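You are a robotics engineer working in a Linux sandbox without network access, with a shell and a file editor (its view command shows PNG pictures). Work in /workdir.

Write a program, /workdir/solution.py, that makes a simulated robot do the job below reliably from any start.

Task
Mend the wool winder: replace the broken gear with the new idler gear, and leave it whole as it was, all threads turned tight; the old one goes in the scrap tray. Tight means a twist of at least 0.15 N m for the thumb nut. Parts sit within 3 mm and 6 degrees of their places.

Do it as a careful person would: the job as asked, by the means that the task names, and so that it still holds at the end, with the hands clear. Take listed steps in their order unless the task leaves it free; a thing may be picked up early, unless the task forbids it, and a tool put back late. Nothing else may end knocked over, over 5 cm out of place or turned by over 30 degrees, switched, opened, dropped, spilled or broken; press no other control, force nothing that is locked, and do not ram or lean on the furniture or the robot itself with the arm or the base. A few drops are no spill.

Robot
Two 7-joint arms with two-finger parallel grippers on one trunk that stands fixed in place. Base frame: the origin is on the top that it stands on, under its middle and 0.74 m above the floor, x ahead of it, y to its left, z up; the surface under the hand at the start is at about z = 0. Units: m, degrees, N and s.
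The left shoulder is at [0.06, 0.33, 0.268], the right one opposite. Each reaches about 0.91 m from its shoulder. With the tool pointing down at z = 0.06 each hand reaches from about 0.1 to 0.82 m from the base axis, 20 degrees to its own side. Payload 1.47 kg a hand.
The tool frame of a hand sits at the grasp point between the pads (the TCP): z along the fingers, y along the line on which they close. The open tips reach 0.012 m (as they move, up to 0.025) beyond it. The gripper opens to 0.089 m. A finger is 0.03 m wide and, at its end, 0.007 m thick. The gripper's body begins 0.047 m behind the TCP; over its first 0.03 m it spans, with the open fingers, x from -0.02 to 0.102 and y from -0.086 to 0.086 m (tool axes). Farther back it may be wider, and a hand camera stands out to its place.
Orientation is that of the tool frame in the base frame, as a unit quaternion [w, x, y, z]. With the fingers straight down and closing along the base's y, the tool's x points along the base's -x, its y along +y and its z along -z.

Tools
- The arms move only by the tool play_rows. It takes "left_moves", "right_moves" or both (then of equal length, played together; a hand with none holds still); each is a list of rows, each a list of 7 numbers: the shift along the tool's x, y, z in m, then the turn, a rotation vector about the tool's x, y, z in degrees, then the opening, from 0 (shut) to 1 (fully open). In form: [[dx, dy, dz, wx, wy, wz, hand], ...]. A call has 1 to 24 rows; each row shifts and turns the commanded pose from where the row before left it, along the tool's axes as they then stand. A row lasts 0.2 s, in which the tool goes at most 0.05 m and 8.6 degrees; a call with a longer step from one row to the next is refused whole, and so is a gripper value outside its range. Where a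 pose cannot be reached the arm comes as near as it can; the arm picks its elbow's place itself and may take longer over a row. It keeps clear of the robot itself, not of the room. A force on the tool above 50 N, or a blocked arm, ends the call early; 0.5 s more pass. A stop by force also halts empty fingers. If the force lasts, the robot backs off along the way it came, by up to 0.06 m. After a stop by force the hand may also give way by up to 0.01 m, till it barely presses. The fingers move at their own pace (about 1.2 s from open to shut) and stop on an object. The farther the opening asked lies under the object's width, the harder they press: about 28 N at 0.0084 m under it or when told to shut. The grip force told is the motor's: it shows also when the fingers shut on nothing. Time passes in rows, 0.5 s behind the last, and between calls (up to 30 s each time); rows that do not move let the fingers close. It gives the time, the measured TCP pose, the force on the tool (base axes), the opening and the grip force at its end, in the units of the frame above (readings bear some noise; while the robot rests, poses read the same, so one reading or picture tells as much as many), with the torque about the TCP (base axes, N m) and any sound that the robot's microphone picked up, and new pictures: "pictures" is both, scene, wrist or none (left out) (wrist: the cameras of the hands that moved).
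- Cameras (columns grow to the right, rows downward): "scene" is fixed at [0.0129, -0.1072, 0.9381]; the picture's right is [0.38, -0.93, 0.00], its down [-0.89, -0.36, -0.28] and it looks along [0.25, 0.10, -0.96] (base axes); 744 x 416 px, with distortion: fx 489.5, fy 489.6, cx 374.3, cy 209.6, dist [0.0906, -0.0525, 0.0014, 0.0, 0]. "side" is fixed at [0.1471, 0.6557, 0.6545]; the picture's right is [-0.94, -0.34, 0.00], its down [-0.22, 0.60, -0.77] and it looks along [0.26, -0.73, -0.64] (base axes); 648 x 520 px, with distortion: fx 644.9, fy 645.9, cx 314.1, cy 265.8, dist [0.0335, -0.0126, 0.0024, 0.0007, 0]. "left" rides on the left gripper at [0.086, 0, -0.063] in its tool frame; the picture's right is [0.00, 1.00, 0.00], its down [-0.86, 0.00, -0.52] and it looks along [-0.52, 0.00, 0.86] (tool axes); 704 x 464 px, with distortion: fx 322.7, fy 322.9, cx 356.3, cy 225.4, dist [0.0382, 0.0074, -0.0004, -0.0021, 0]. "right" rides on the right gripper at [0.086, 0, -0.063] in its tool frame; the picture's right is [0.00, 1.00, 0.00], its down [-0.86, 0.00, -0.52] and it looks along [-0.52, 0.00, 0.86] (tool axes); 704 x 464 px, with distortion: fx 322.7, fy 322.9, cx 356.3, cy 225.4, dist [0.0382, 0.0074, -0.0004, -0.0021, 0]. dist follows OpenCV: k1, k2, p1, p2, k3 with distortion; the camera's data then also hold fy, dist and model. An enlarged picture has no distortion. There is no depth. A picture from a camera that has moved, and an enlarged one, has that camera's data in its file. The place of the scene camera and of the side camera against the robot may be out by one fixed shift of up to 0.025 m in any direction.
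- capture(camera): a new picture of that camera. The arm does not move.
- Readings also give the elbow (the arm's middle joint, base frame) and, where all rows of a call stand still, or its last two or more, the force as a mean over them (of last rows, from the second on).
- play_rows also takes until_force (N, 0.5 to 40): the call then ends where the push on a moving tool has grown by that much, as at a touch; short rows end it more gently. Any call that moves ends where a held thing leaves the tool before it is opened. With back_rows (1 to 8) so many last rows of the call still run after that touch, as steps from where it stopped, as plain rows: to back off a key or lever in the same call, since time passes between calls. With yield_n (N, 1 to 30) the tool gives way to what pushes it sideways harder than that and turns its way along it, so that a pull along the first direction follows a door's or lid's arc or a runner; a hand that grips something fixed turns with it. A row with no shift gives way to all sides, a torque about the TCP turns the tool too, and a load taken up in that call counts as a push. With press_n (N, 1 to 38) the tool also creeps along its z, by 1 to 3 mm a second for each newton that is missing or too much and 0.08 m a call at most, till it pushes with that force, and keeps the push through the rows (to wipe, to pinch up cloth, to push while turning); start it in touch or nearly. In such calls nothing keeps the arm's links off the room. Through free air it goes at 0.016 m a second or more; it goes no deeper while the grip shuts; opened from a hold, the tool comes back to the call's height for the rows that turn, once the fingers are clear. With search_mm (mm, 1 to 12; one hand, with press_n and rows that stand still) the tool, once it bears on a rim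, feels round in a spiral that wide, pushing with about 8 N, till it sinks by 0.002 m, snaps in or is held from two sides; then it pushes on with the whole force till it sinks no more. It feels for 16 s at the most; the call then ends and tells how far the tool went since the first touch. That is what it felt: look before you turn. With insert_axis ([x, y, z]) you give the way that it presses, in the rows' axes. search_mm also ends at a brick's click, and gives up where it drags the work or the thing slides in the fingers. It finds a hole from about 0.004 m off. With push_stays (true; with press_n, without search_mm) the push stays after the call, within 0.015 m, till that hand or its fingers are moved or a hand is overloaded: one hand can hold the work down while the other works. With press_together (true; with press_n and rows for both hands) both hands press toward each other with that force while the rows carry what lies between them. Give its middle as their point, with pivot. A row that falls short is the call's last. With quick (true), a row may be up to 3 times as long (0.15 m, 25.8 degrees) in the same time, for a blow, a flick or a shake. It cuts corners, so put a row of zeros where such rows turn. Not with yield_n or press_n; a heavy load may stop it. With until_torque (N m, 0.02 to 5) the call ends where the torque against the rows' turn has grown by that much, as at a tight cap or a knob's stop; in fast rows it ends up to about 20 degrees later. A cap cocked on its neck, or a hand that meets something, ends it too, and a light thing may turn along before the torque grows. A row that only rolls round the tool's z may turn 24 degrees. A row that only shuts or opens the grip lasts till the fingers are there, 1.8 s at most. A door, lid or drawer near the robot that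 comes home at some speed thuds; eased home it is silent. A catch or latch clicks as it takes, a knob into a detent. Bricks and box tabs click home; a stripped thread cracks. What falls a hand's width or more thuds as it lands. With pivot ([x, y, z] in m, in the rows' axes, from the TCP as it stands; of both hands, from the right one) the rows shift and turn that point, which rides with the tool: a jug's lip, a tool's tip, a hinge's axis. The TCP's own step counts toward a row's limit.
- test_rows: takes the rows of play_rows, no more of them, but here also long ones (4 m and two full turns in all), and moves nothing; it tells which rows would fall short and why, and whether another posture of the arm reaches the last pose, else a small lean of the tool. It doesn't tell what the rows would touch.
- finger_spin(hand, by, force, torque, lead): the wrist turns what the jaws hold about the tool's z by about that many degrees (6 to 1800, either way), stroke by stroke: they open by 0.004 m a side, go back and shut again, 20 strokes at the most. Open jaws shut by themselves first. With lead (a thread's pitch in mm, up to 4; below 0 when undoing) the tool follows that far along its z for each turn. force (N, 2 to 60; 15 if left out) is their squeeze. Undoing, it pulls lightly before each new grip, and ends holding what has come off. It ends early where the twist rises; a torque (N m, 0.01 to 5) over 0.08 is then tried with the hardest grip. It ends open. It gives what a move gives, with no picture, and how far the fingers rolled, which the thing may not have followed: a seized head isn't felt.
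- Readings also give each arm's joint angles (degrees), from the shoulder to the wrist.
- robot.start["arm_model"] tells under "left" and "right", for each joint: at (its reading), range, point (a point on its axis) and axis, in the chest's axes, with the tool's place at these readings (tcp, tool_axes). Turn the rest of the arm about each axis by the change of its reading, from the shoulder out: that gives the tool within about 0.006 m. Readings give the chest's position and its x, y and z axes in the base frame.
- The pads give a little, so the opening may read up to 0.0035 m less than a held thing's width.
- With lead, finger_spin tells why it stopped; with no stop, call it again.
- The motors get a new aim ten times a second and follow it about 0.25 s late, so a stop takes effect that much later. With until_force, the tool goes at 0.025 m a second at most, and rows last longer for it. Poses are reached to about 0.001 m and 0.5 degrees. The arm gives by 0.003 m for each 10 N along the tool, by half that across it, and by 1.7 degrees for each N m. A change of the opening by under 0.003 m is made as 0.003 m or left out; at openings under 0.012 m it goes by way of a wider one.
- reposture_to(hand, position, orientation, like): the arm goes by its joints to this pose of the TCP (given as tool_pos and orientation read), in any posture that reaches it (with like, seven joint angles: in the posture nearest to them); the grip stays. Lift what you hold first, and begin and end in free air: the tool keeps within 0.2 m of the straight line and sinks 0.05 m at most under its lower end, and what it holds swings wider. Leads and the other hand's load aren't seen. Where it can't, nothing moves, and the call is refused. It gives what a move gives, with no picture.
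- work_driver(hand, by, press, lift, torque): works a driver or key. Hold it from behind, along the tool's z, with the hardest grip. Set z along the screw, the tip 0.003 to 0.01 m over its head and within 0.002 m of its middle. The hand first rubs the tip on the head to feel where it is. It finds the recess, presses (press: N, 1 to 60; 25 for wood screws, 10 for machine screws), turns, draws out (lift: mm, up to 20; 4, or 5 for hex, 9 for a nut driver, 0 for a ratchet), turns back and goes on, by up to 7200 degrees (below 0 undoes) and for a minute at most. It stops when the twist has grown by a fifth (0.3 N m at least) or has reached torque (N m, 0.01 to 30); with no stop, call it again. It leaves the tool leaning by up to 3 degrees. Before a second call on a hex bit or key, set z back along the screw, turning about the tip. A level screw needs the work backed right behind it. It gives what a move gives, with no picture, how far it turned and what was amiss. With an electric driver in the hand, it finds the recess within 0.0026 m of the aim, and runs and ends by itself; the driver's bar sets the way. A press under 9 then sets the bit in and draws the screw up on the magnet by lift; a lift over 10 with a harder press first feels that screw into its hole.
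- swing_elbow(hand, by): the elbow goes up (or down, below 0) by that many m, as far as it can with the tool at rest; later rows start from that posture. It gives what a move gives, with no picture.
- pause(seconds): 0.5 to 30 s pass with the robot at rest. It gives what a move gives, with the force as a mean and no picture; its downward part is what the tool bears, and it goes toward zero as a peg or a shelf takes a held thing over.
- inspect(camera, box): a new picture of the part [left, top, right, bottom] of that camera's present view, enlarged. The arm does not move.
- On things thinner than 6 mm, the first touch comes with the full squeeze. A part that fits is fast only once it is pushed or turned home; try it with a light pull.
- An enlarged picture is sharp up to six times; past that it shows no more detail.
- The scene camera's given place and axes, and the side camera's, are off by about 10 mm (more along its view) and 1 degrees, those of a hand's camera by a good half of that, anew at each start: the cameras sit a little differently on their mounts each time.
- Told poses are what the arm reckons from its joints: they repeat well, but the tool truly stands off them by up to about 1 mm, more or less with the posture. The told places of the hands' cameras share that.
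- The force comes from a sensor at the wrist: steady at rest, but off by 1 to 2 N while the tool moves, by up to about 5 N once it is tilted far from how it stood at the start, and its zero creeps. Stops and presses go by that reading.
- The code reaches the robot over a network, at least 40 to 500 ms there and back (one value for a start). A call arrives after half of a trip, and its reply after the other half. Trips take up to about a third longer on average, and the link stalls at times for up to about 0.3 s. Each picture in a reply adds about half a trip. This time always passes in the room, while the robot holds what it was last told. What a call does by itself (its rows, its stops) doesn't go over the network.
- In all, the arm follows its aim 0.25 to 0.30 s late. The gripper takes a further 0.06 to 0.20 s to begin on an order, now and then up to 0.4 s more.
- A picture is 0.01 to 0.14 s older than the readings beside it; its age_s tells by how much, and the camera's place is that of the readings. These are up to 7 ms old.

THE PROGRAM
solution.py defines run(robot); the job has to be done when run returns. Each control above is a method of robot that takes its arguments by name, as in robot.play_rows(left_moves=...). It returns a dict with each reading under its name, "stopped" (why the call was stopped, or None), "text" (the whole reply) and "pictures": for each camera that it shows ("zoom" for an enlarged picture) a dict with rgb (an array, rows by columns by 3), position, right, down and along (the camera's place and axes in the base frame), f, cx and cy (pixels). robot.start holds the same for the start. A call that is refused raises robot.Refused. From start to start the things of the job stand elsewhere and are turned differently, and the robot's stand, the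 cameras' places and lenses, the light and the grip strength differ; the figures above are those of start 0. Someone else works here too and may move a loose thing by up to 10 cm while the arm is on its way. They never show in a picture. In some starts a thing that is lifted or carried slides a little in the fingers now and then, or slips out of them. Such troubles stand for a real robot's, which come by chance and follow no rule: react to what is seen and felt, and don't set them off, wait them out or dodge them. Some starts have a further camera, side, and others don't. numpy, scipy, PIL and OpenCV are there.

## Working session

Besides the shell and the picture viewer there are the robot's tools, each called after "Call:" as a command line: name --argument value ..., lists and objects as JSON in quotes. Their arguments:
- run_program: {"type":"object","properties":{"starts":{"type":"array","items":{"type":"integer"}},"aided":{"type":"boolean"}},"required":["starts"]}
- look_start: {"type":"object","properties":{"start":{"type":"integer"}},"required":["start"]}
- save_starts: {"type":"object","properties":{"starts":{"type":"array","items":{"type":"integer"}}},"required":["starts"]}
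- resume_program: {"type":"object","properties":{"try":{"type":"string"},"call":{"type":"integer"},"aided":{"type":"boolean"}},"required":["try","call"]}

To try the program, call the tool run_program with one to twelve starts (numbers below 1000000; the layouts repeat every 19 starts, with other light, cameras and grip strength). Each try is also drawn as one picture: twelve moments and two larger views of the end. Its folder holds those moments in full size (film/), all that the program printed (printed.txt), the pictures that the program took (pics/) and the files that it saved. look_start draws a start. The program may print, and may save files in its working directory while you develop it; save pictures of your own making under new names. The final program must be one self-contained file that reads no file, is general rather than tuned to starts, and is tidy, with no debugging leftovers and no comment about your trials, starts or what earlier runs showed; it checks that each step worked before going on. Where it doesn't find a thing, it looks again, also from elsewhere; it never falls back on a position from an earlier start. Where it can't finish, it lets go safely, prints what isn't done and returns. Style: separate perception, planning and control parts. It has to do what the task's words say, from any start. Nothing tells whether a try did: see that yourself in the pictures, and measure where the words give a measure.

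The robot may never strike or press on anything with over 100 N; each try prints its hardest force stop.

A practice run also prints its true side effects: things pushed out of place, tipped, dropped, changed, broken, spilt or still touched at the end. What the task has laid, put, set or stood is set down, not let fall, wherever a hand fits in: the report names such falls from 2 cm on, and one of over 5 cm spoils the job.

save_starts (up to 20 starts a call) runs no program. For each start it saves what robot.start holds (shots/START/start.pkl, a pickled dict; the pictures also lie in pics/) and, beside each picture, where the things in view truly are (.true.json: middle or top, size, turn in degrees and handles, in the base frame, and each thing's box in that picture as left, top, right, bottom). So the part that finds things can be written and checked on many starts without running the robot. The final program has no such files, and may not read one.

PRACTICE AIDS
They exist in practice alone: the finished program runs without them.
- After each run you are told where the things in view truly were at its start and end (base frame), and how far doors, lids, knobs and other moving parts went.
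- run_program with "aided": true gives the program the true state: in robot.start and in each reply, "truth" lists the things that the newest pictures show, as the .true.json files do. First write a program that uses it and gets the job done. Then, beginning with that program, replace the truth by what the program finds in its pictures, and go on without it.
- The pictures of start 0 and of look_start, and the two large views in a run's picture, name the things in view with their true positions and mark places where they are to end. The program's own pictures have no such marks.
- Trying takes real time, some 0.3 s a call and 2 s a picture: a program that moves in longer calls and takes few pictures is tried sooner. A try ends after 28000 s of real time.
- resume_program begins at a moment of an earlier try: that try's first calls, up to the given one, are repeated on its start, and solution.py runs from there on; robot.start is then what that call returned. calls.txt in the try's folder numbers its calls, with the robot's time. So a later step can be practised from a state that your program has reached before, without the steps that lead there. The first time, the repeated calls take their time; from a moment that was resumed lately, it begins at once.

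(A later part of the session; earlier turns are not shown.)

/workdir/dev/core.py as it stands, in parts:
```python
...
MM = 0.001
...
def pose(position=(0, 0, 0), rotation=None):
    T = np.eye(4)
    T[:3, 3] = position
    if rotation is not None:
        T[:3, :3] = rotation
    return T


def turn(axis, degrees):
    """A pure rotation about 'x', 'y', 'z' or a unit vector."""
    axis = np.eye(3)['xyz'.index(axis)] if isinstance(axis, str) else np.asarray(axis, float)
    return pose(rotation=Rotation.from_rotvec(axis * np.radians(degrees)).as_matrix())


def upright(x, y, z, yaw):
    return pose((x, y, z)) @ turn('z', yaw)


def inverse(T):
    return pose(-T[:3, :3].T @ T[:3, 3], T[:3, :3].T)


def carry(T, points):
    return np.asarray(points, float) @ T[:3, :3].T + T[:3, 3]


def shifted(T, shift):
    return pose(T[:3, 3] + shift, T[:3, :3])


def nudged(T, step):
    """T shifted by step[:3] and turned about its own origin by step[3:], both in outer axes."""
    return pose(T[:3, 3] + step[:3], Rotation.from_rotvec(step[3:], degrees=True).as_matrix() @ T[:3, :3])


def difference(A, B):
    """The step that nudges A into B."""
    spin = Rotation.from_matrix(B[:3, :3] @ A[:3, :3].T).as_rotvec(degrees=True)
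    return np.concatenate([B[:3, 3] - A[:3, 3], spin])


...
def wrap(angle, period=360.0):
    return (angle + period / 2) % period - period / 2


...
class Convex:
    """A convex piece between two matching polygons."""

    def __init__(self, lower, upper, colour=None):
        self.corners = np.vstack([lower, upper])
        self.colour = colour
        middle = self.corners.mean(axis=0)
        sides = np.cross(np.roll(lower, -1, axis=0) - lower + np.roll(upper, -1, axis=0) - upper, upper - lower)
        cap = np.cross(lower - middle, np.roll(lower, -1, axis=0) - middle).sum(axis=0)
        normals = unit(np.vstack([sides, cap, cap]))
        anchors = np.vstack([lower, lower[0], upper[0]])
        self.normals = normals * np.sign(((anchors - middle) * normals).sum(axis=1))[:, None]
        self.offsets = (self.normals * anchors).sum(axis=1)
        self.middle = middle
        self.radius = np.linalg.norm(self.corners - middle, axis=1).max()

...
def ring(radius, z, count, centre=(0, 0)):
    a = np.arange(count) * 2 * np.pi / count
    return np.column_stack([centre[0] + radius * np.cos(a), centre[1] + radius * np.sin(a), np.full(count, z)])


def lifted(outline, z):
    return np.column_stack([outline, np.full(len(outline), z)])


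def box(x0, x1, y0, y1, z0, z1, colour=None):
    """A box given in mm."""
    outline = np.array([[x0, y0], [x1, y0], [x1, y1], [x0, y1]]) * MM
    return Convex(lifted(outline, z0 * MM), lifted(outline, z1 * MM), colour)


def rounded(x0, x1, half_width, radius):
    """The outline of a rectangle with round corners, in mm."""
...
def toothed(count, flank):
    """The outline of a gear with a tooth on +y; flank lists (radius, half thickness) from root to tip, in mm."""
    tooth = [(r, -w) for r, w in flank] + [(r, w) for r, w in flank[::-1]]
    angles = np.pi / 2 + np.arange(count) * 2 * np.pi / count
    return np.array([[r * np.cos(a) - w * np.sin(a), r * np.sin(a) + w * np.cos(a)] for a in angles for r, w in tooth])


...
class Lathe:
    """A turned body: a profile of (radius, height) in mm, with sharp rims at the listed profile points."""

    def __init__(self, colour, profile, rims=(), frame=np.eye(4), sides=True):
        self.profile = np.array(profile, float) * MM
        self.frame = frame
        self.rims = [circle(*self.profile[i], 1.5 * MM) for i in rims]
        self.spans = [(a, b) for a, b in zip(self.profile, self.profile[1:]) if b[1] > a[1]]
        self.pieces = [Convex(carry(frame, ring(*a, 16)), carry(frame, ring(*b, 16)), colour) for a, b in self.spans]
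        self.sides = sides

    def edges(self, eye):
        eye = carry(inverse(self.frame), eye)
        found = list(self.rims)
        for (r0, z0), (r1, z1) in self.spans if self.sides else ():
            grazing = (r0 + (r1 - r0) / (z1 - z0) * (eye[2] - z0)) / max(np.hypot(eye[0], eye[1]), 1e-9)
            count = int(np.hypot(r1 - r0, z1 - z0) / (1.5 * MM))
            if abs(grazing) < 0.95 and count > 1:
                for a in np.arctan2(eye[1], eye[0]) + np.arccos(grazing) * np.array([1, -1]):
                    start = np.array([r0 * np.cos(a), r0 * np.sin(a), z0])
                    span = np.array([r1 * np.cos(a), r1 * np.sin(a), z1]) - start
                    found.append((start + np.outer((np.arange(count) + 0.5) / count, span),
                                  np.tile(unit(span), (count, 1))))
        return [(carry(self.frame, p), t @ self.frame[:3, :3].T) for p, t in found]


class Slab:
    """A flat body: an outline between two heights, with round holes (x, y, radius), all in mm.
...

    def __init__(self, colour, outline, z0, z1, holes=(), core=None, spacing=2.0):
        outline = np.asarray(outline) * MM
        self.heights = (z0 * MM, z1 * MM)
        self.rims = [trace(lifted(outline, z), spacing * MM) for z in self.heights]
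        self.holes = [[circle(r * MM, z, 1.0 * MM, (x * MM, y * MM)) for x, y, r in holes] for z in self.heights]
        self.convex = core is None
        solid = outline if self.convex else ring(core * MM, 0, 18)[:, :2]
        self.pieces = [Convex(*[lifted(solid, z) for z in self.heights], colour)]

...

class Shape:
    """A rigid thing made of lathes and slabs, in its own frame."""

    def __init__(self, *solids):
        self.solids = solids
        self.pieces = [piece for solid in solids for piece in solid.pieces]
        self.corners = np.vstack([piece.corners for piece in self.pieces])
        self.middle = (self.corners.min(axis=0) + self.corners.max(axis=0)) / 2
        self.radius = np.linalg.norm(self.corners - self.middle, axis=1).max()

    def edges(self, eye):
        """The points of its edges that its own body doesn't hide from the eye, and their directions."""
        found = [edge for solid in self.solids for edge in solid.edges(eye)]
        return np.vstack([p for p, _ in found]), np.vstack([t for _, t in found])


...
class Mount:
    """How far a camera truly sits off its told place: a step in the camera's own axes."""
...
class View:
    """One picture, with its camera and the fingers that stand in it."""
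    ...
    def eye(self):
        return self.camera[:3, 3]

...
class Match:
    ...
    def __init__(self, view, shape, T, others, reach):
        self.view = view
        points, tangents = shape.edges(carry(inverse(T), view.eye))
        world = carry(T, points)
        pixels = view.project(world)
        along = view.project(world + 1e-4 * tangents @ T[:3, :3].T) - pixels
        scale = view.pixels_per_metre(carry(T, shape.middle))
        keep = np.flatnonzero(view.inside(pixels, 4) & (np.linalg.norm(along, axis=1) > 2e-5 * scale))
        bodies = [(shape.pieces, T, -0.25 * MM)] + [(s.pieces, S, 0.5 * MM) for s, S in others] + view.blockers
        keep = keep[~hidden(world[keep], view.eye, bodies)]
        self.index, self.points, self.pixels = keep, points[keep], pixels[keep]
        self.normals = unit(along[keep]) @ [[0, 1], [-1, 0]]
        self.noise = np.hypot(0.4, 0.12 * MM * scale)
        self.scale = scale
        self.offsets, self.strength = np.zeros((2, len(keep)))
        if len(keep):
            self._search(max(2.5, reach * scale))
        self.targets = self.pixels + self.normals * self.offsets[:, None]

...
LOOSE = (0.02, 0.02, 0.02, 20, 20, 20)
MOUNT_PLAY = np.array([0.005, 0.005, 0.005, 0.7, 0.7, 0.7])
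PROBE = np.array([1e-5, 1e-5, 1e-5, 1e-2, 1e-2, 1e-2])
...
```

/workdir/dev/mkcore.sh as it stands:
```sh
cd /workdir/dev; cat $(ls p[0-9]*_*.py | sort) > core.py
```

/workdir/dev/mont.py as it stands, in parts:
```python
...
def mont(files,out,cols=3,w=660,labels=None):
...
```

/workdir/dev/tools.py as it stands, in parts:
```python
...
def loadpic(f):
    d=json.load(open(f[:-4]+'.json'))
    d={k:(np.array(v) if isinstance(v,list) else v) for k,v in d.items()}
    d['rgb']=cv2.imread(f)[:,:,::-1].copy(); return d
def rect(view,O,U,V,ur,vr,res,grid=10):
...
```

View /workdir/dev/m.png

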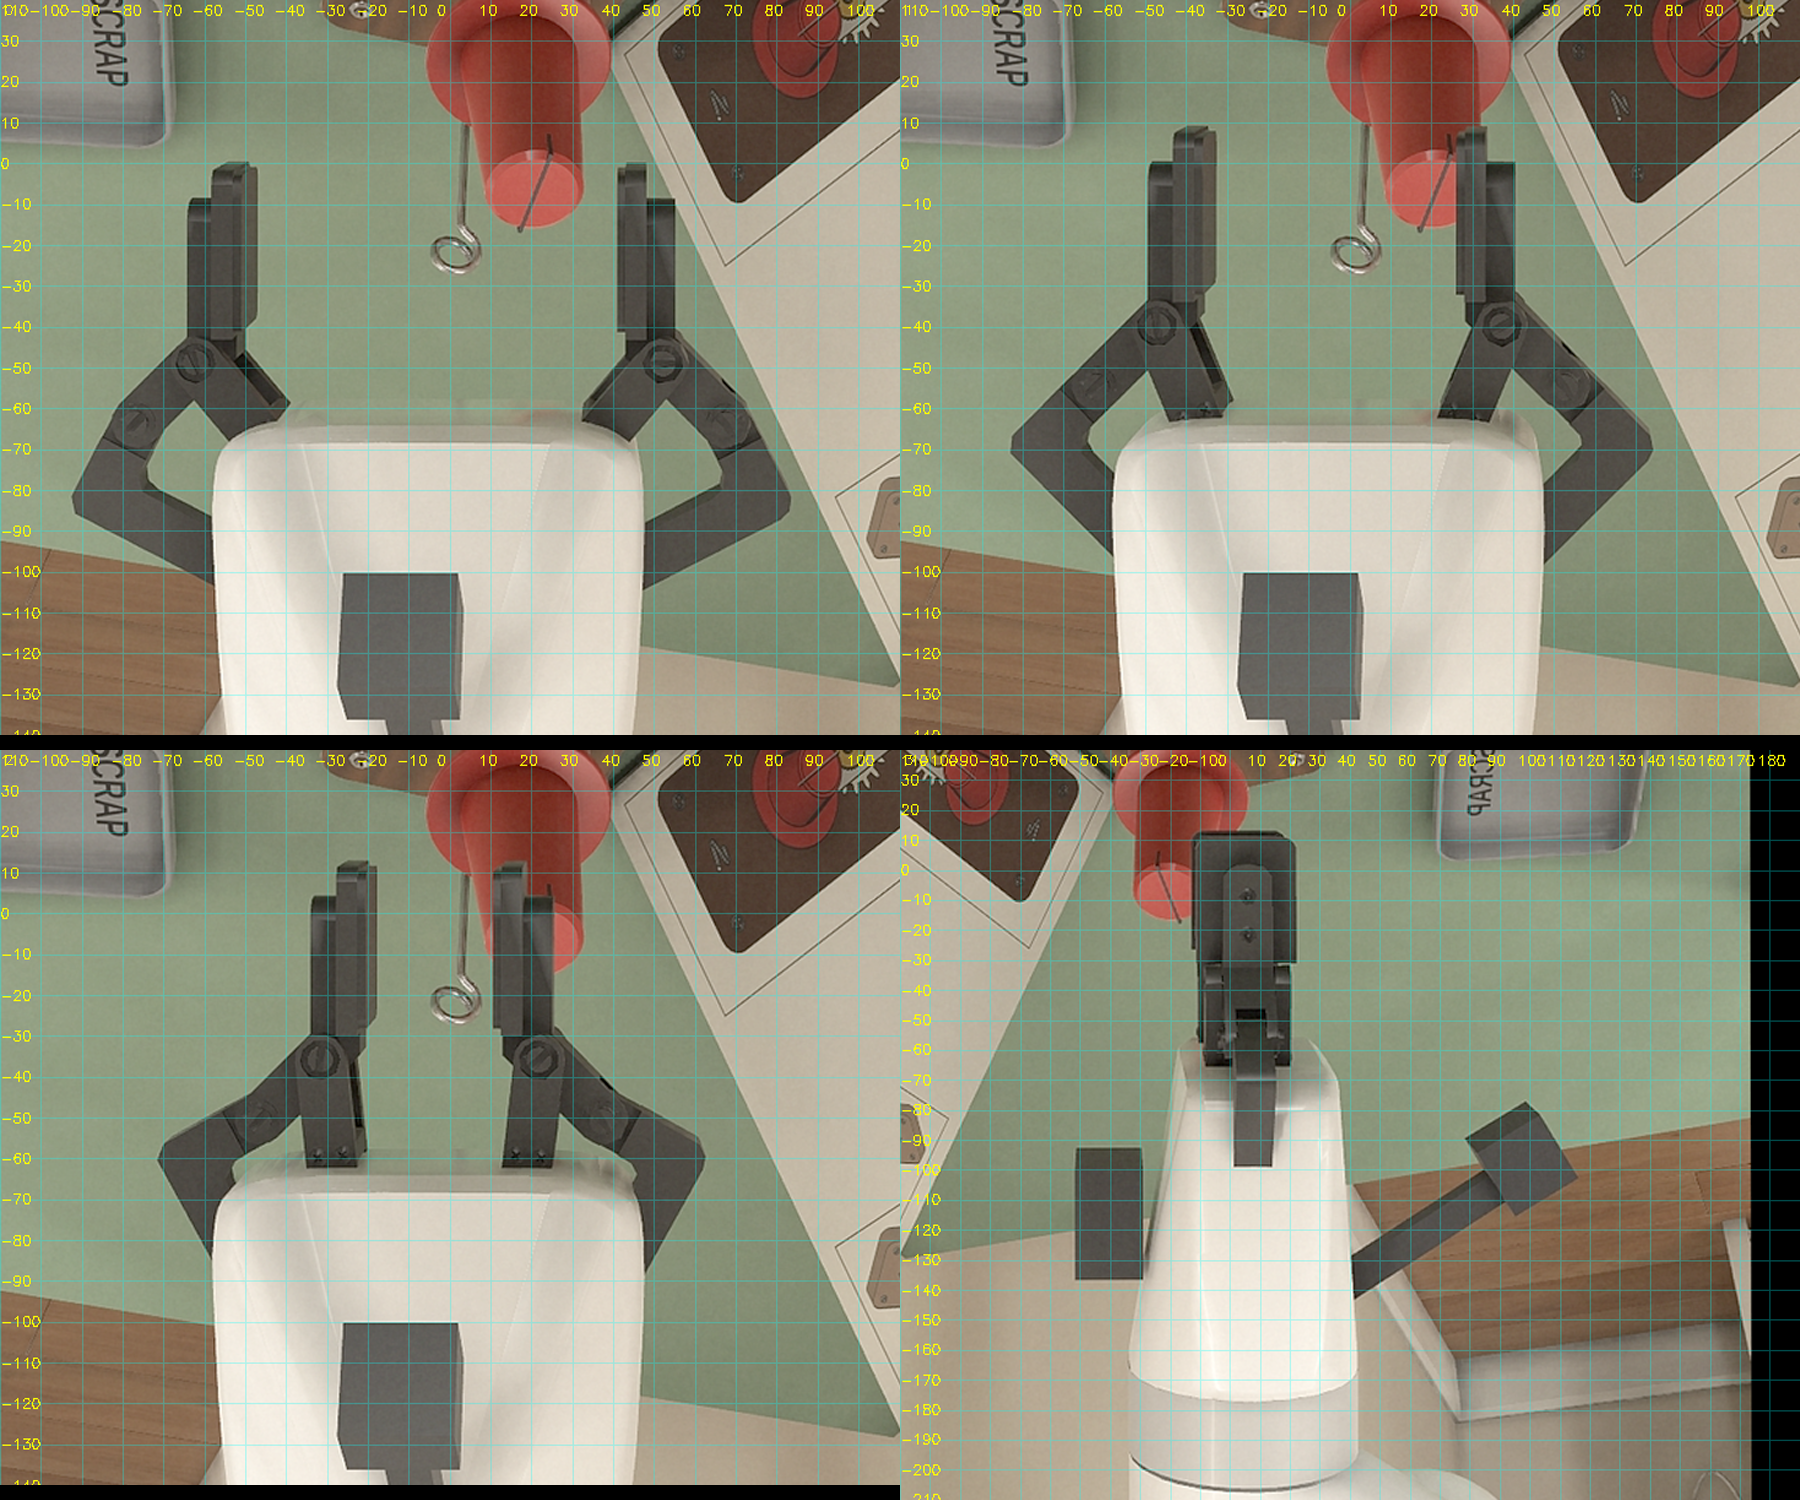

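```bash
cd /workdir; cat > dev/t6.py <<'EOF'
import sys,pickle; sys.path.insert(0,'dev')
from tools import *; from core import *; from mont import mont
P,step=pickle.load(open('dev/P2.pkl','rb')); m=Mount(); m.step=step
print({k:round(float(v),2) for k,v in P.items() if k[:2] in ('b_','p_','n_','c_','k_')})
V=lambda n: View(loadpic('runs/013_start0/pics/%s.png'%n),m)
W=upright(0.3639,-0.0033,-0.001,90)
ims=[rect(V('025_zoom'),W[:3,3],W[:3,0],UP,(-160,0),(0,160),0.25),
     rect(V('032_right'),[0,0,0.1],[1,0,0],[0,1,0],(-140,140),(-140,140),0.44,20),
     rect(V('037_right'),[0.1,0,0],[0,1,0],UP,(-140,140),(-40,240),0.44,20),
     rect(V('035_right'),[0,0,0],[1,0,0],UP,(-140,140),(-40,240),0.44,20)]
mont(ims,'dev/m.png',2,800)
EOF
python3 dev/t6.py
```

```text
{'b_x0': -131.34, 'b_x1': 118.44, 'b_hw': 49.7, 'b_r': 11.53, 'b_z': 15.39, 'p_x0': -68.99, 'p_x1': 93.11, 'p_hw': 16.06, 'p_r': 6.03, 'p_z': 40.57, 'p_z0': 32.11, 'p_h1': 8.3, 'p_h2': 3.8, 'p_h3': 7.27, 'n_r': 12.09, 'n_z': 13.79, 'n_z0': 4.62, 'n_h': 3.78, 'n_c': 7.66, 'n_rt': 11.38, 'n_zc': 13.3, 'c_r': 10.81, 'c_z': 18.0, 'c_zc': 17.04, 'c_rt': 10.0, 'c_ax': 36.0, 'c_z0': 0.8, 'c_r0': 10.0, 'k_z0': 0.8, 'k_rb': 18.7, 'c_aw': 6.59, 'c_az0': 0.93, 'c_az': 8.04, 'c_kx': 30.0, 'c_kr': 7.93, 'c_nr': 5.03, 'c_nz': 12.08, 'c_kz0': 18.83, 'c_kz1': 36.28, 'c_kz': 38.55, 'k_r': 19.46, 'k_z': 16.0, 'k_t': 17.94, 'k_ox': -9.6, 'k_oz': 19.68, 'k_fr': 29.95, 'k_f0': 5.65, 'k_f1': 8.39, 'k_r0': 18.87, 'k_r1': 14.9, 'k_l': 74.75, 'k_rt': 14.11, 'k_lt': 78.03}
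```

View /workdir/dev/m.png

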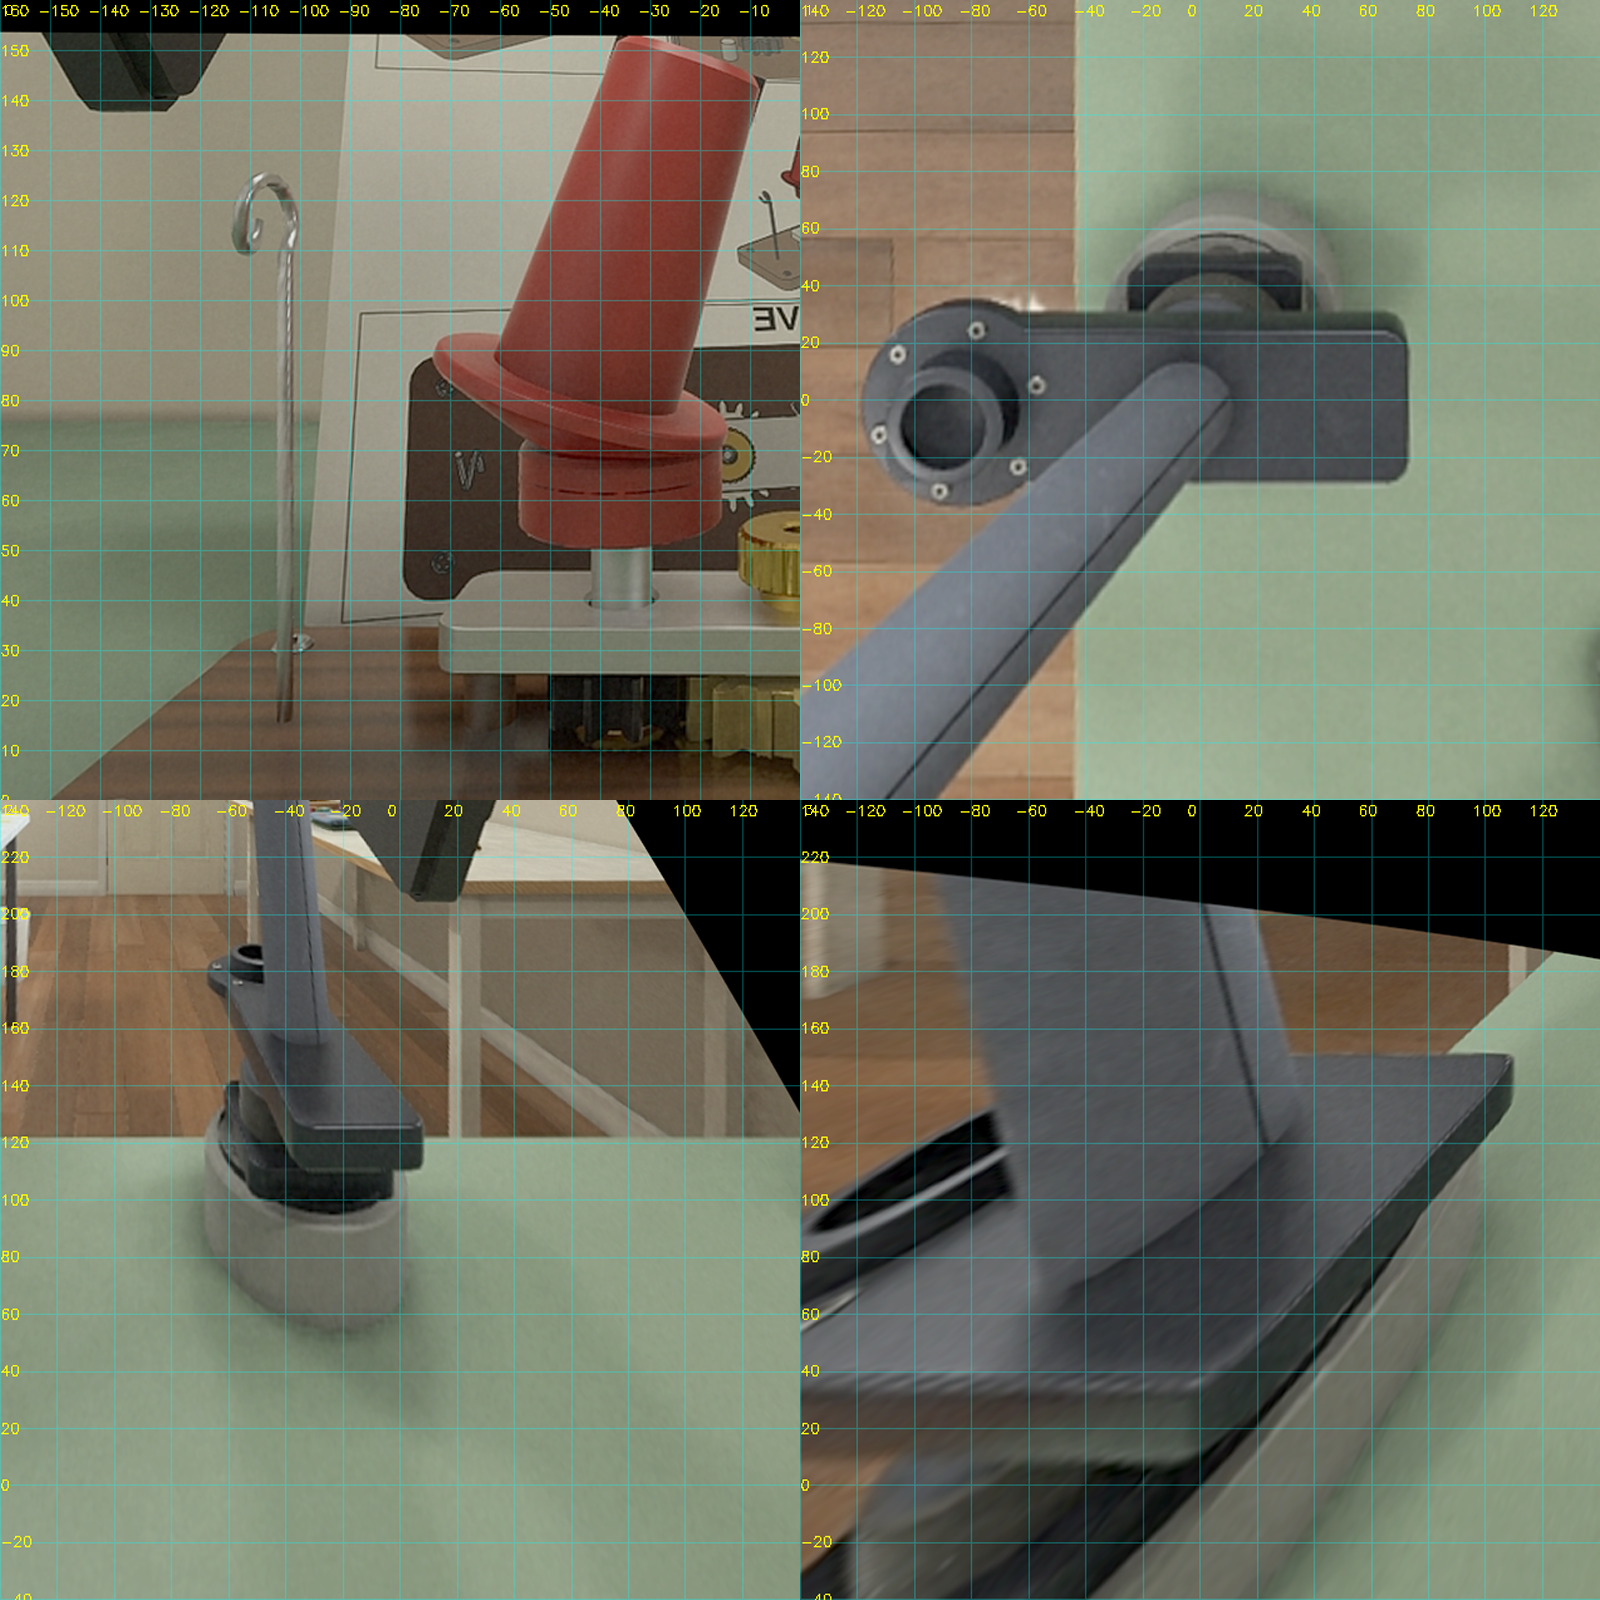

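```bash
cd /workdir; cat >> dev/p2_solids.py <<'EOF'
EOF
python3 - <<'EOF'
s=open('/workdir/dev/p2_solids.py').read()
# pieces carry no colour; assemblies of placed shapes
s=s.replace("def __init__(self, lower, upper, colour=None):\n        self.corners = np.vstack([lower, upper])\n        self.colour = colour\n","def __init__(self, lower, upper):\n        self.corners = np.vstack([lower, upper])\n")
s=s.replace("def box(x0, x1, y0, y1, z0, z1, colour=None):","def box(x0, x1, y0, y1, z0, z1):").replace("lifted(outline, z1 * MM), colour)","lifted(outline, z1 * MM))")
s=s.replace("def __init__(self, colour, profile, rims=(), frame=np.eye(4), sides=True):","def __init__(self, profile, rims=()):")
s=s.replace("        self.frame = frame\n","")
s=s.replace("[Convex(carry(frame, ring(*a, 16)), carry(frame, ring(*b, 16)), colour) for a, b in self.spans]\n        self.sides = sides\n","[Convex(ring(*a, 16), ring(*b, 16)) for a, b in self.spans]\n")
s=s.replace("        eye = carry(inverse(self.frame), eye)\n","").replace("in self.spans if self.sides else ():","in self.spans:")
s=s.replace("        return [(carry(self.frame, p), t @ self.frame[:3, :3].T) for p, t in found]\n","        return found\n")
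s=s.replace("def __init__(self, colour, outline, z0, z1,","def __init__(self, outline, z0, z1,").replace("for z in self.heights], colour)]","for z in self.heights])]")
s=s.replace('''class Shape:
    """A rigid thing made of lathes and slabs, in its own frame."""
''','''class Placed:
    """A solid or a whole shape, moved to a pose."""

    def __init__(self, solid, T):
        self.solid, self.pose = solid, T
        self.pieces = [Convex(*np.split(carry(T, piece.corners), 2)) for piece in solid.pieces]

    def edges(self, eye):
        return [(carry(self.pose, points), directions @ self.pose[:3, :3].T)
                for points, directions in self.solid.edges(carry(inverse(self.pose), eye))]


class Shape:
    """A rigid thing made of solids, in its own frame."""
''')
s=s.replace('''        """The points of its edges that its own body doesn't hide from the eye, and their directions."""
        found = [edge for solid in self.solids for edge in solid.edges(eye)]
        return np.vstack([p for p, _ in found]), np.vstack([t for _, t in found])
''','''        """Its rims and outlines as seen from the eye, each as points and their directions."""
        return [edge for solid in self.solids for edge in solid.edges(eye)]
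''')
open('/workdir/dev/p2_solids.py','w').write(s)
s=open('/workdir/dev/p4_fit.py').read()
s=s.replace("points, tangents = shape.edges(carry(inverse(T), view.eye))","points, tangents = map(np.vstack, zip(*shape.edges(carry(inverse(T), view.eye))))")
s=s.replace("MOUNT_PLAY = np.array([0.005, 0.005, 0.005, 0.7, 0.7, 0.7])","MOUNT_PLAY = np.array([0.005, 0.005, 0.009, 0.7, 0.7, 0.7])")
open('/workdir/dev/p4_fit.py','w').write(s)
EOF
cat > dev/p3_things.py <<'EOF'


# ======================================================================================
# The things of the job. The winder's frame has its origin under the stud, x toward the crank
# ======================================================================================

def at(x=0.0, y=0.0, z=0.0):
    """A pure shift, given in mm."""
    return pose(np.array([x, y, z]) * MM)


DRIVE_X, SPINDLE_X = 48.3, -35.6


def shaft(radius, shoulder):
    return Lathe([(radius, 30), (radius, shoulder), (5, shoulder), (5, shoulder + 9), (4.1, shoulder + 10.3)], (1, 4))


FRAME = Shape(Slab(rounded(-131.3, 118.5, 49.7, 11.5), 0, 15.5, spacing=4),
              Lathe([(4.9, 16), (4.9, 31.5), (3, 31.5), (3, 48.6), (2, 49.6)], (4,)),
              Placed(shaft(7, 58), at(DRIVE_X)), Placed(shaft(6, 56), at(SPINDLE_X)),
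              *[Placed(Lathe([(5, 16), (5, 31.7)], (1,)), at(x)) for x in (-61.3, 86.8)],
              Placed(Lathe([(1.6, 16), (1.6, 112)]), at(-103)))
YARN_EYE = box(-115, -100, -8, 8, 108, 127)
DRIVE_GEAR = Shape(Slab(toothed(20, [(22.1, 2.0), (25.0, 1.85), (27.4, 0.9)]), 0, 12, core=22.5))
SPINDLE_GEAR = Shape(Slab(toothed(10, [(9.3, 1.7), (12.6, 1.8), (14.6, 1.0)]), 0, 12, core=10))
IDLER = Shape(Slab(toothed(18, [(19.5, 1.75), (22.3, 1.72), (24.87, 0.85)]), 0, 12, holes=[(0, 0, 6.2)], core=20))
PLATE = Shape(Slab(rounded(-69, 93, 16, 6), 0.1, 8.7, holes=[(DRIVE_X, 0, 8.3), (0, 0, 4.2), (SPINDLE_X, 0, 7.3)]))
NUT = Shape(Lathe([(7.7, 0), (7.7, 4.6), (12.05, 4.6), (12.05, 13.3), (11.4, 13.9), (3.7, 13.9)], (0, 2, 4, 5)))
CRANK = Shape(Lathe([(10.9, 0.8), (10.9, 17), (10, 18)], (0, 1)),
              Slab(rounded(9, 36, 6.6, 1.5), 0.9, 8),
              Placed(Lathe([(5, 8), (5, 12), (7.95, 18.8), (7.95, 36.3), (5, 38.5)]), at(30)))
CONE = Shape(Lathe([(19.5, 0.8), (19.5, 16)], (0,)),
             Placed(Lathe([(14, 0), (30, 5.65), (30, 8.4), (18.9, 9.4), (14.9, 74.8), (13.5, 76.5)], (1, 2, 4)),
                    at(-9.6, 0, 19.7) @ turn('y', 18)))
TRAY = Shape(Slab(rounded(-50, 50, 50, 14), 0, 18))
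EOF
cat > dev/p7_control.py <<'EOF'


# ======================================================================================
# Control: one hand's moves, its touch and its camera
# ======================================================================================

class Setback(Exception):
    """A step didn't work out; it may be tried again."""


class Link:
    """The robot, and its newest readings."""

    def __init__(self, robot):
        self.robot, self.reply = robot, robot.start

    def ask(self, control, **arguments):
        try:
            return getattr(self.robot, control)(**arguments)
        except self.robot.Refused as refusal:
            raise Setback(f'the robot refused {control}: {refusal}') from None

    def act(self, control, **arguments):
        self.reply = self.ask(control, **arguments)
        return self.reply


FULL_OPENING = 0.0888
DOWN = turn('y', 180)


def pointing_down(position, yaw, pitch=0.0):
    """A tool pose; at yaw 0 the camera is on the side of -x, and a pitch above 0 raises it."""
    return upright(*position, yaw) @ DOWN @ turn('y', pitch)


def twist(T):
    """The tool's yaw about the vertical, with its lean taken out."""
    _, _, z, w = Rotation.from_matrix((T @ DOWN)[:3, :3]).as_quat()
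    return wrap(np.degrees(2 * np.arctan2(z, w)))


class Hand:
    def __init__(self, link, side):
        self.link, self.side = link, side
        start = link.robot.start
        model = start['arm_model'][side]
        self.shoulder = np.add(model['point'][1], start['chest position'])
        sense = np.sign(model['axis'][6][2])
        self.easy_yaw = twist(self.tool) - self._bearing(self.tool) - sense * model['at'][6]
        self.camera = inverse(self.tool) @ View(start['pictures'][side]).told
        self.opening = self.width
        self.mount = Mount()
        self.zero = np.zeros(6)

    def read(self, name):
        return self.link.reply[f'{self.side}_{name}']

    @property
    def tool(self):
        w, x, y, z = self.read('orientation')
        return pose(self.read('tool_pos'), Rotation.from_quat([x, y, z, w]).as_matrix())

    @property
    def width(self):
        return self.read('grip_width')

    def _bearing(self, T):
        wrist = T[:3, 3] - 0.15 * T[:3, 2] - self.shoulder
        return np.degrees(np.arctan2(wrist[1], wrist[0]))

    def wrist_turn(self, T):
        """About how far the last joint stands from the middle of its range at that pose."""
        return wrap(twist(T) - self._bearing(T) - self.easy_yaw)

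    def trail(self, start, goal, step=0.04):
        """Poses from start to goal, a row apart; the wrist turns the way that its range allows."""
        spin = self.wrist_turn(goal) - self.wrist_turn(start) + wrap(self._bearing(goal) - self._bearing(start))
        if abs(wrap(spin)) < 25:
            spin = wrap(spin)
        rest = difference(start, pose(goal[:3, 3], (turn('z', -spin) @ goal)[:3, :3]))
        count = int(np.ceil(max(np.linalg.norm(rest[:3]) / step, (abs(spin) + np.linalg.norm(rest[3:])) / 8.4, 1)))
        poses = [nudged(start, rest * k / count) for k in range(1, count + 1)]
        return [nudged(T, [0, 0, 0, 0, 0, spin * (k + 1) / count]) for k, T in enumerate(poses)]

    def rows(self, goals, step=0.04, start=None):
        poses = [self.tool if start is None else start]
        for goal in goals:
            poses += self.trail(poses[-1], goal, step)
        return [self.row(difference(np.eye(4), inverse(a) @ b)) for a, b in zip(poses, poses[1:])]

    def row(self, step=(0,) * 6, opening=None):
        share = (self.opening if opening is None else opening) / FULL_OPENING
        return [float(v) for v in step] + [float(np.clip(share, 0, 1))]

    def play(self, rows, **options):
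        """Play the rows; gives the reason if they were stopped."""
        for first in range(0, len(rows), 24):
            stopped = self.link.act('play_rows', **{f'{self.side}_moves': rows[first:first + 24]}, **options)['stopped']
            if stopped:
                return stopped
        return None

    def go(self, *goals, step=0.04):
        return self.play(self.rows(goals, step) + [self.row()])

    def viewpoint(self, point, yaw, pitch, distance):
        """The tool pose from which the camera looks at the point."""
        T = pointing_down((0, 0, 0), yaw, pitch)
        camera = T @ self.camera
        return shifted(T, point - distance * camera[:3, 2] - camera[:3, 3])
EOF
sh dev/mkcore.sh; cat > solution.py <<'EOF'
import sys,time,json,pickle; sys.path.insert(0,'/workdir/dev')
from core import *
def run(robot):
    link=Link(robot); L,R=Hand(link,'left'),Hand(link,'right')
    tr={t['name']:t for t in robot.start.get('truth',[])}
    def cap(h): 
        r=robot.capture(camera=h.side)
        for t in r.get('truth',[]): tr.setdefault(t['name'],t)
        print(h.side,np.round(h.tool[:3,3],3),h.read('joint angles'),round(h.wrist_turn(h.tool)))
    def go(h,*T):
        s=h.go(*T)
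        if s or 'reach' in link.reply['text']: print('!!',s,link.reply['text'][-300:])
    go(L,L.viewpoint([0.25,0.2,0],0,25,0.45)); go(R,R.viewpoint([0.25,-0.18,0],0,25,0.45))
    cap(L); cap(R)
    X,Y=tr['thumb nut']['centre'][:2]
    go(R,R.viewpoint([0.35,-0.35,0],-45,25,0.42)); cap(R)
    for yaw in (0,75): go(L,L.viewpoint([X,Y,0.04],yaw,15,0.34)); cap(L)
    go(L,L.viewpoint([0.3,0.38,0],45,25,0.45)); cap(L)
    for yaw,pitch in ((20,5),(-45,25),(-90,0),(-135,15)): go(R,R.viewpoint([X,Y,0.04],yaw,pitch,0.3)); cap(R)
    json.dump(tr,open('truth.json','w'))
EOF
```

```text
(no output)
```

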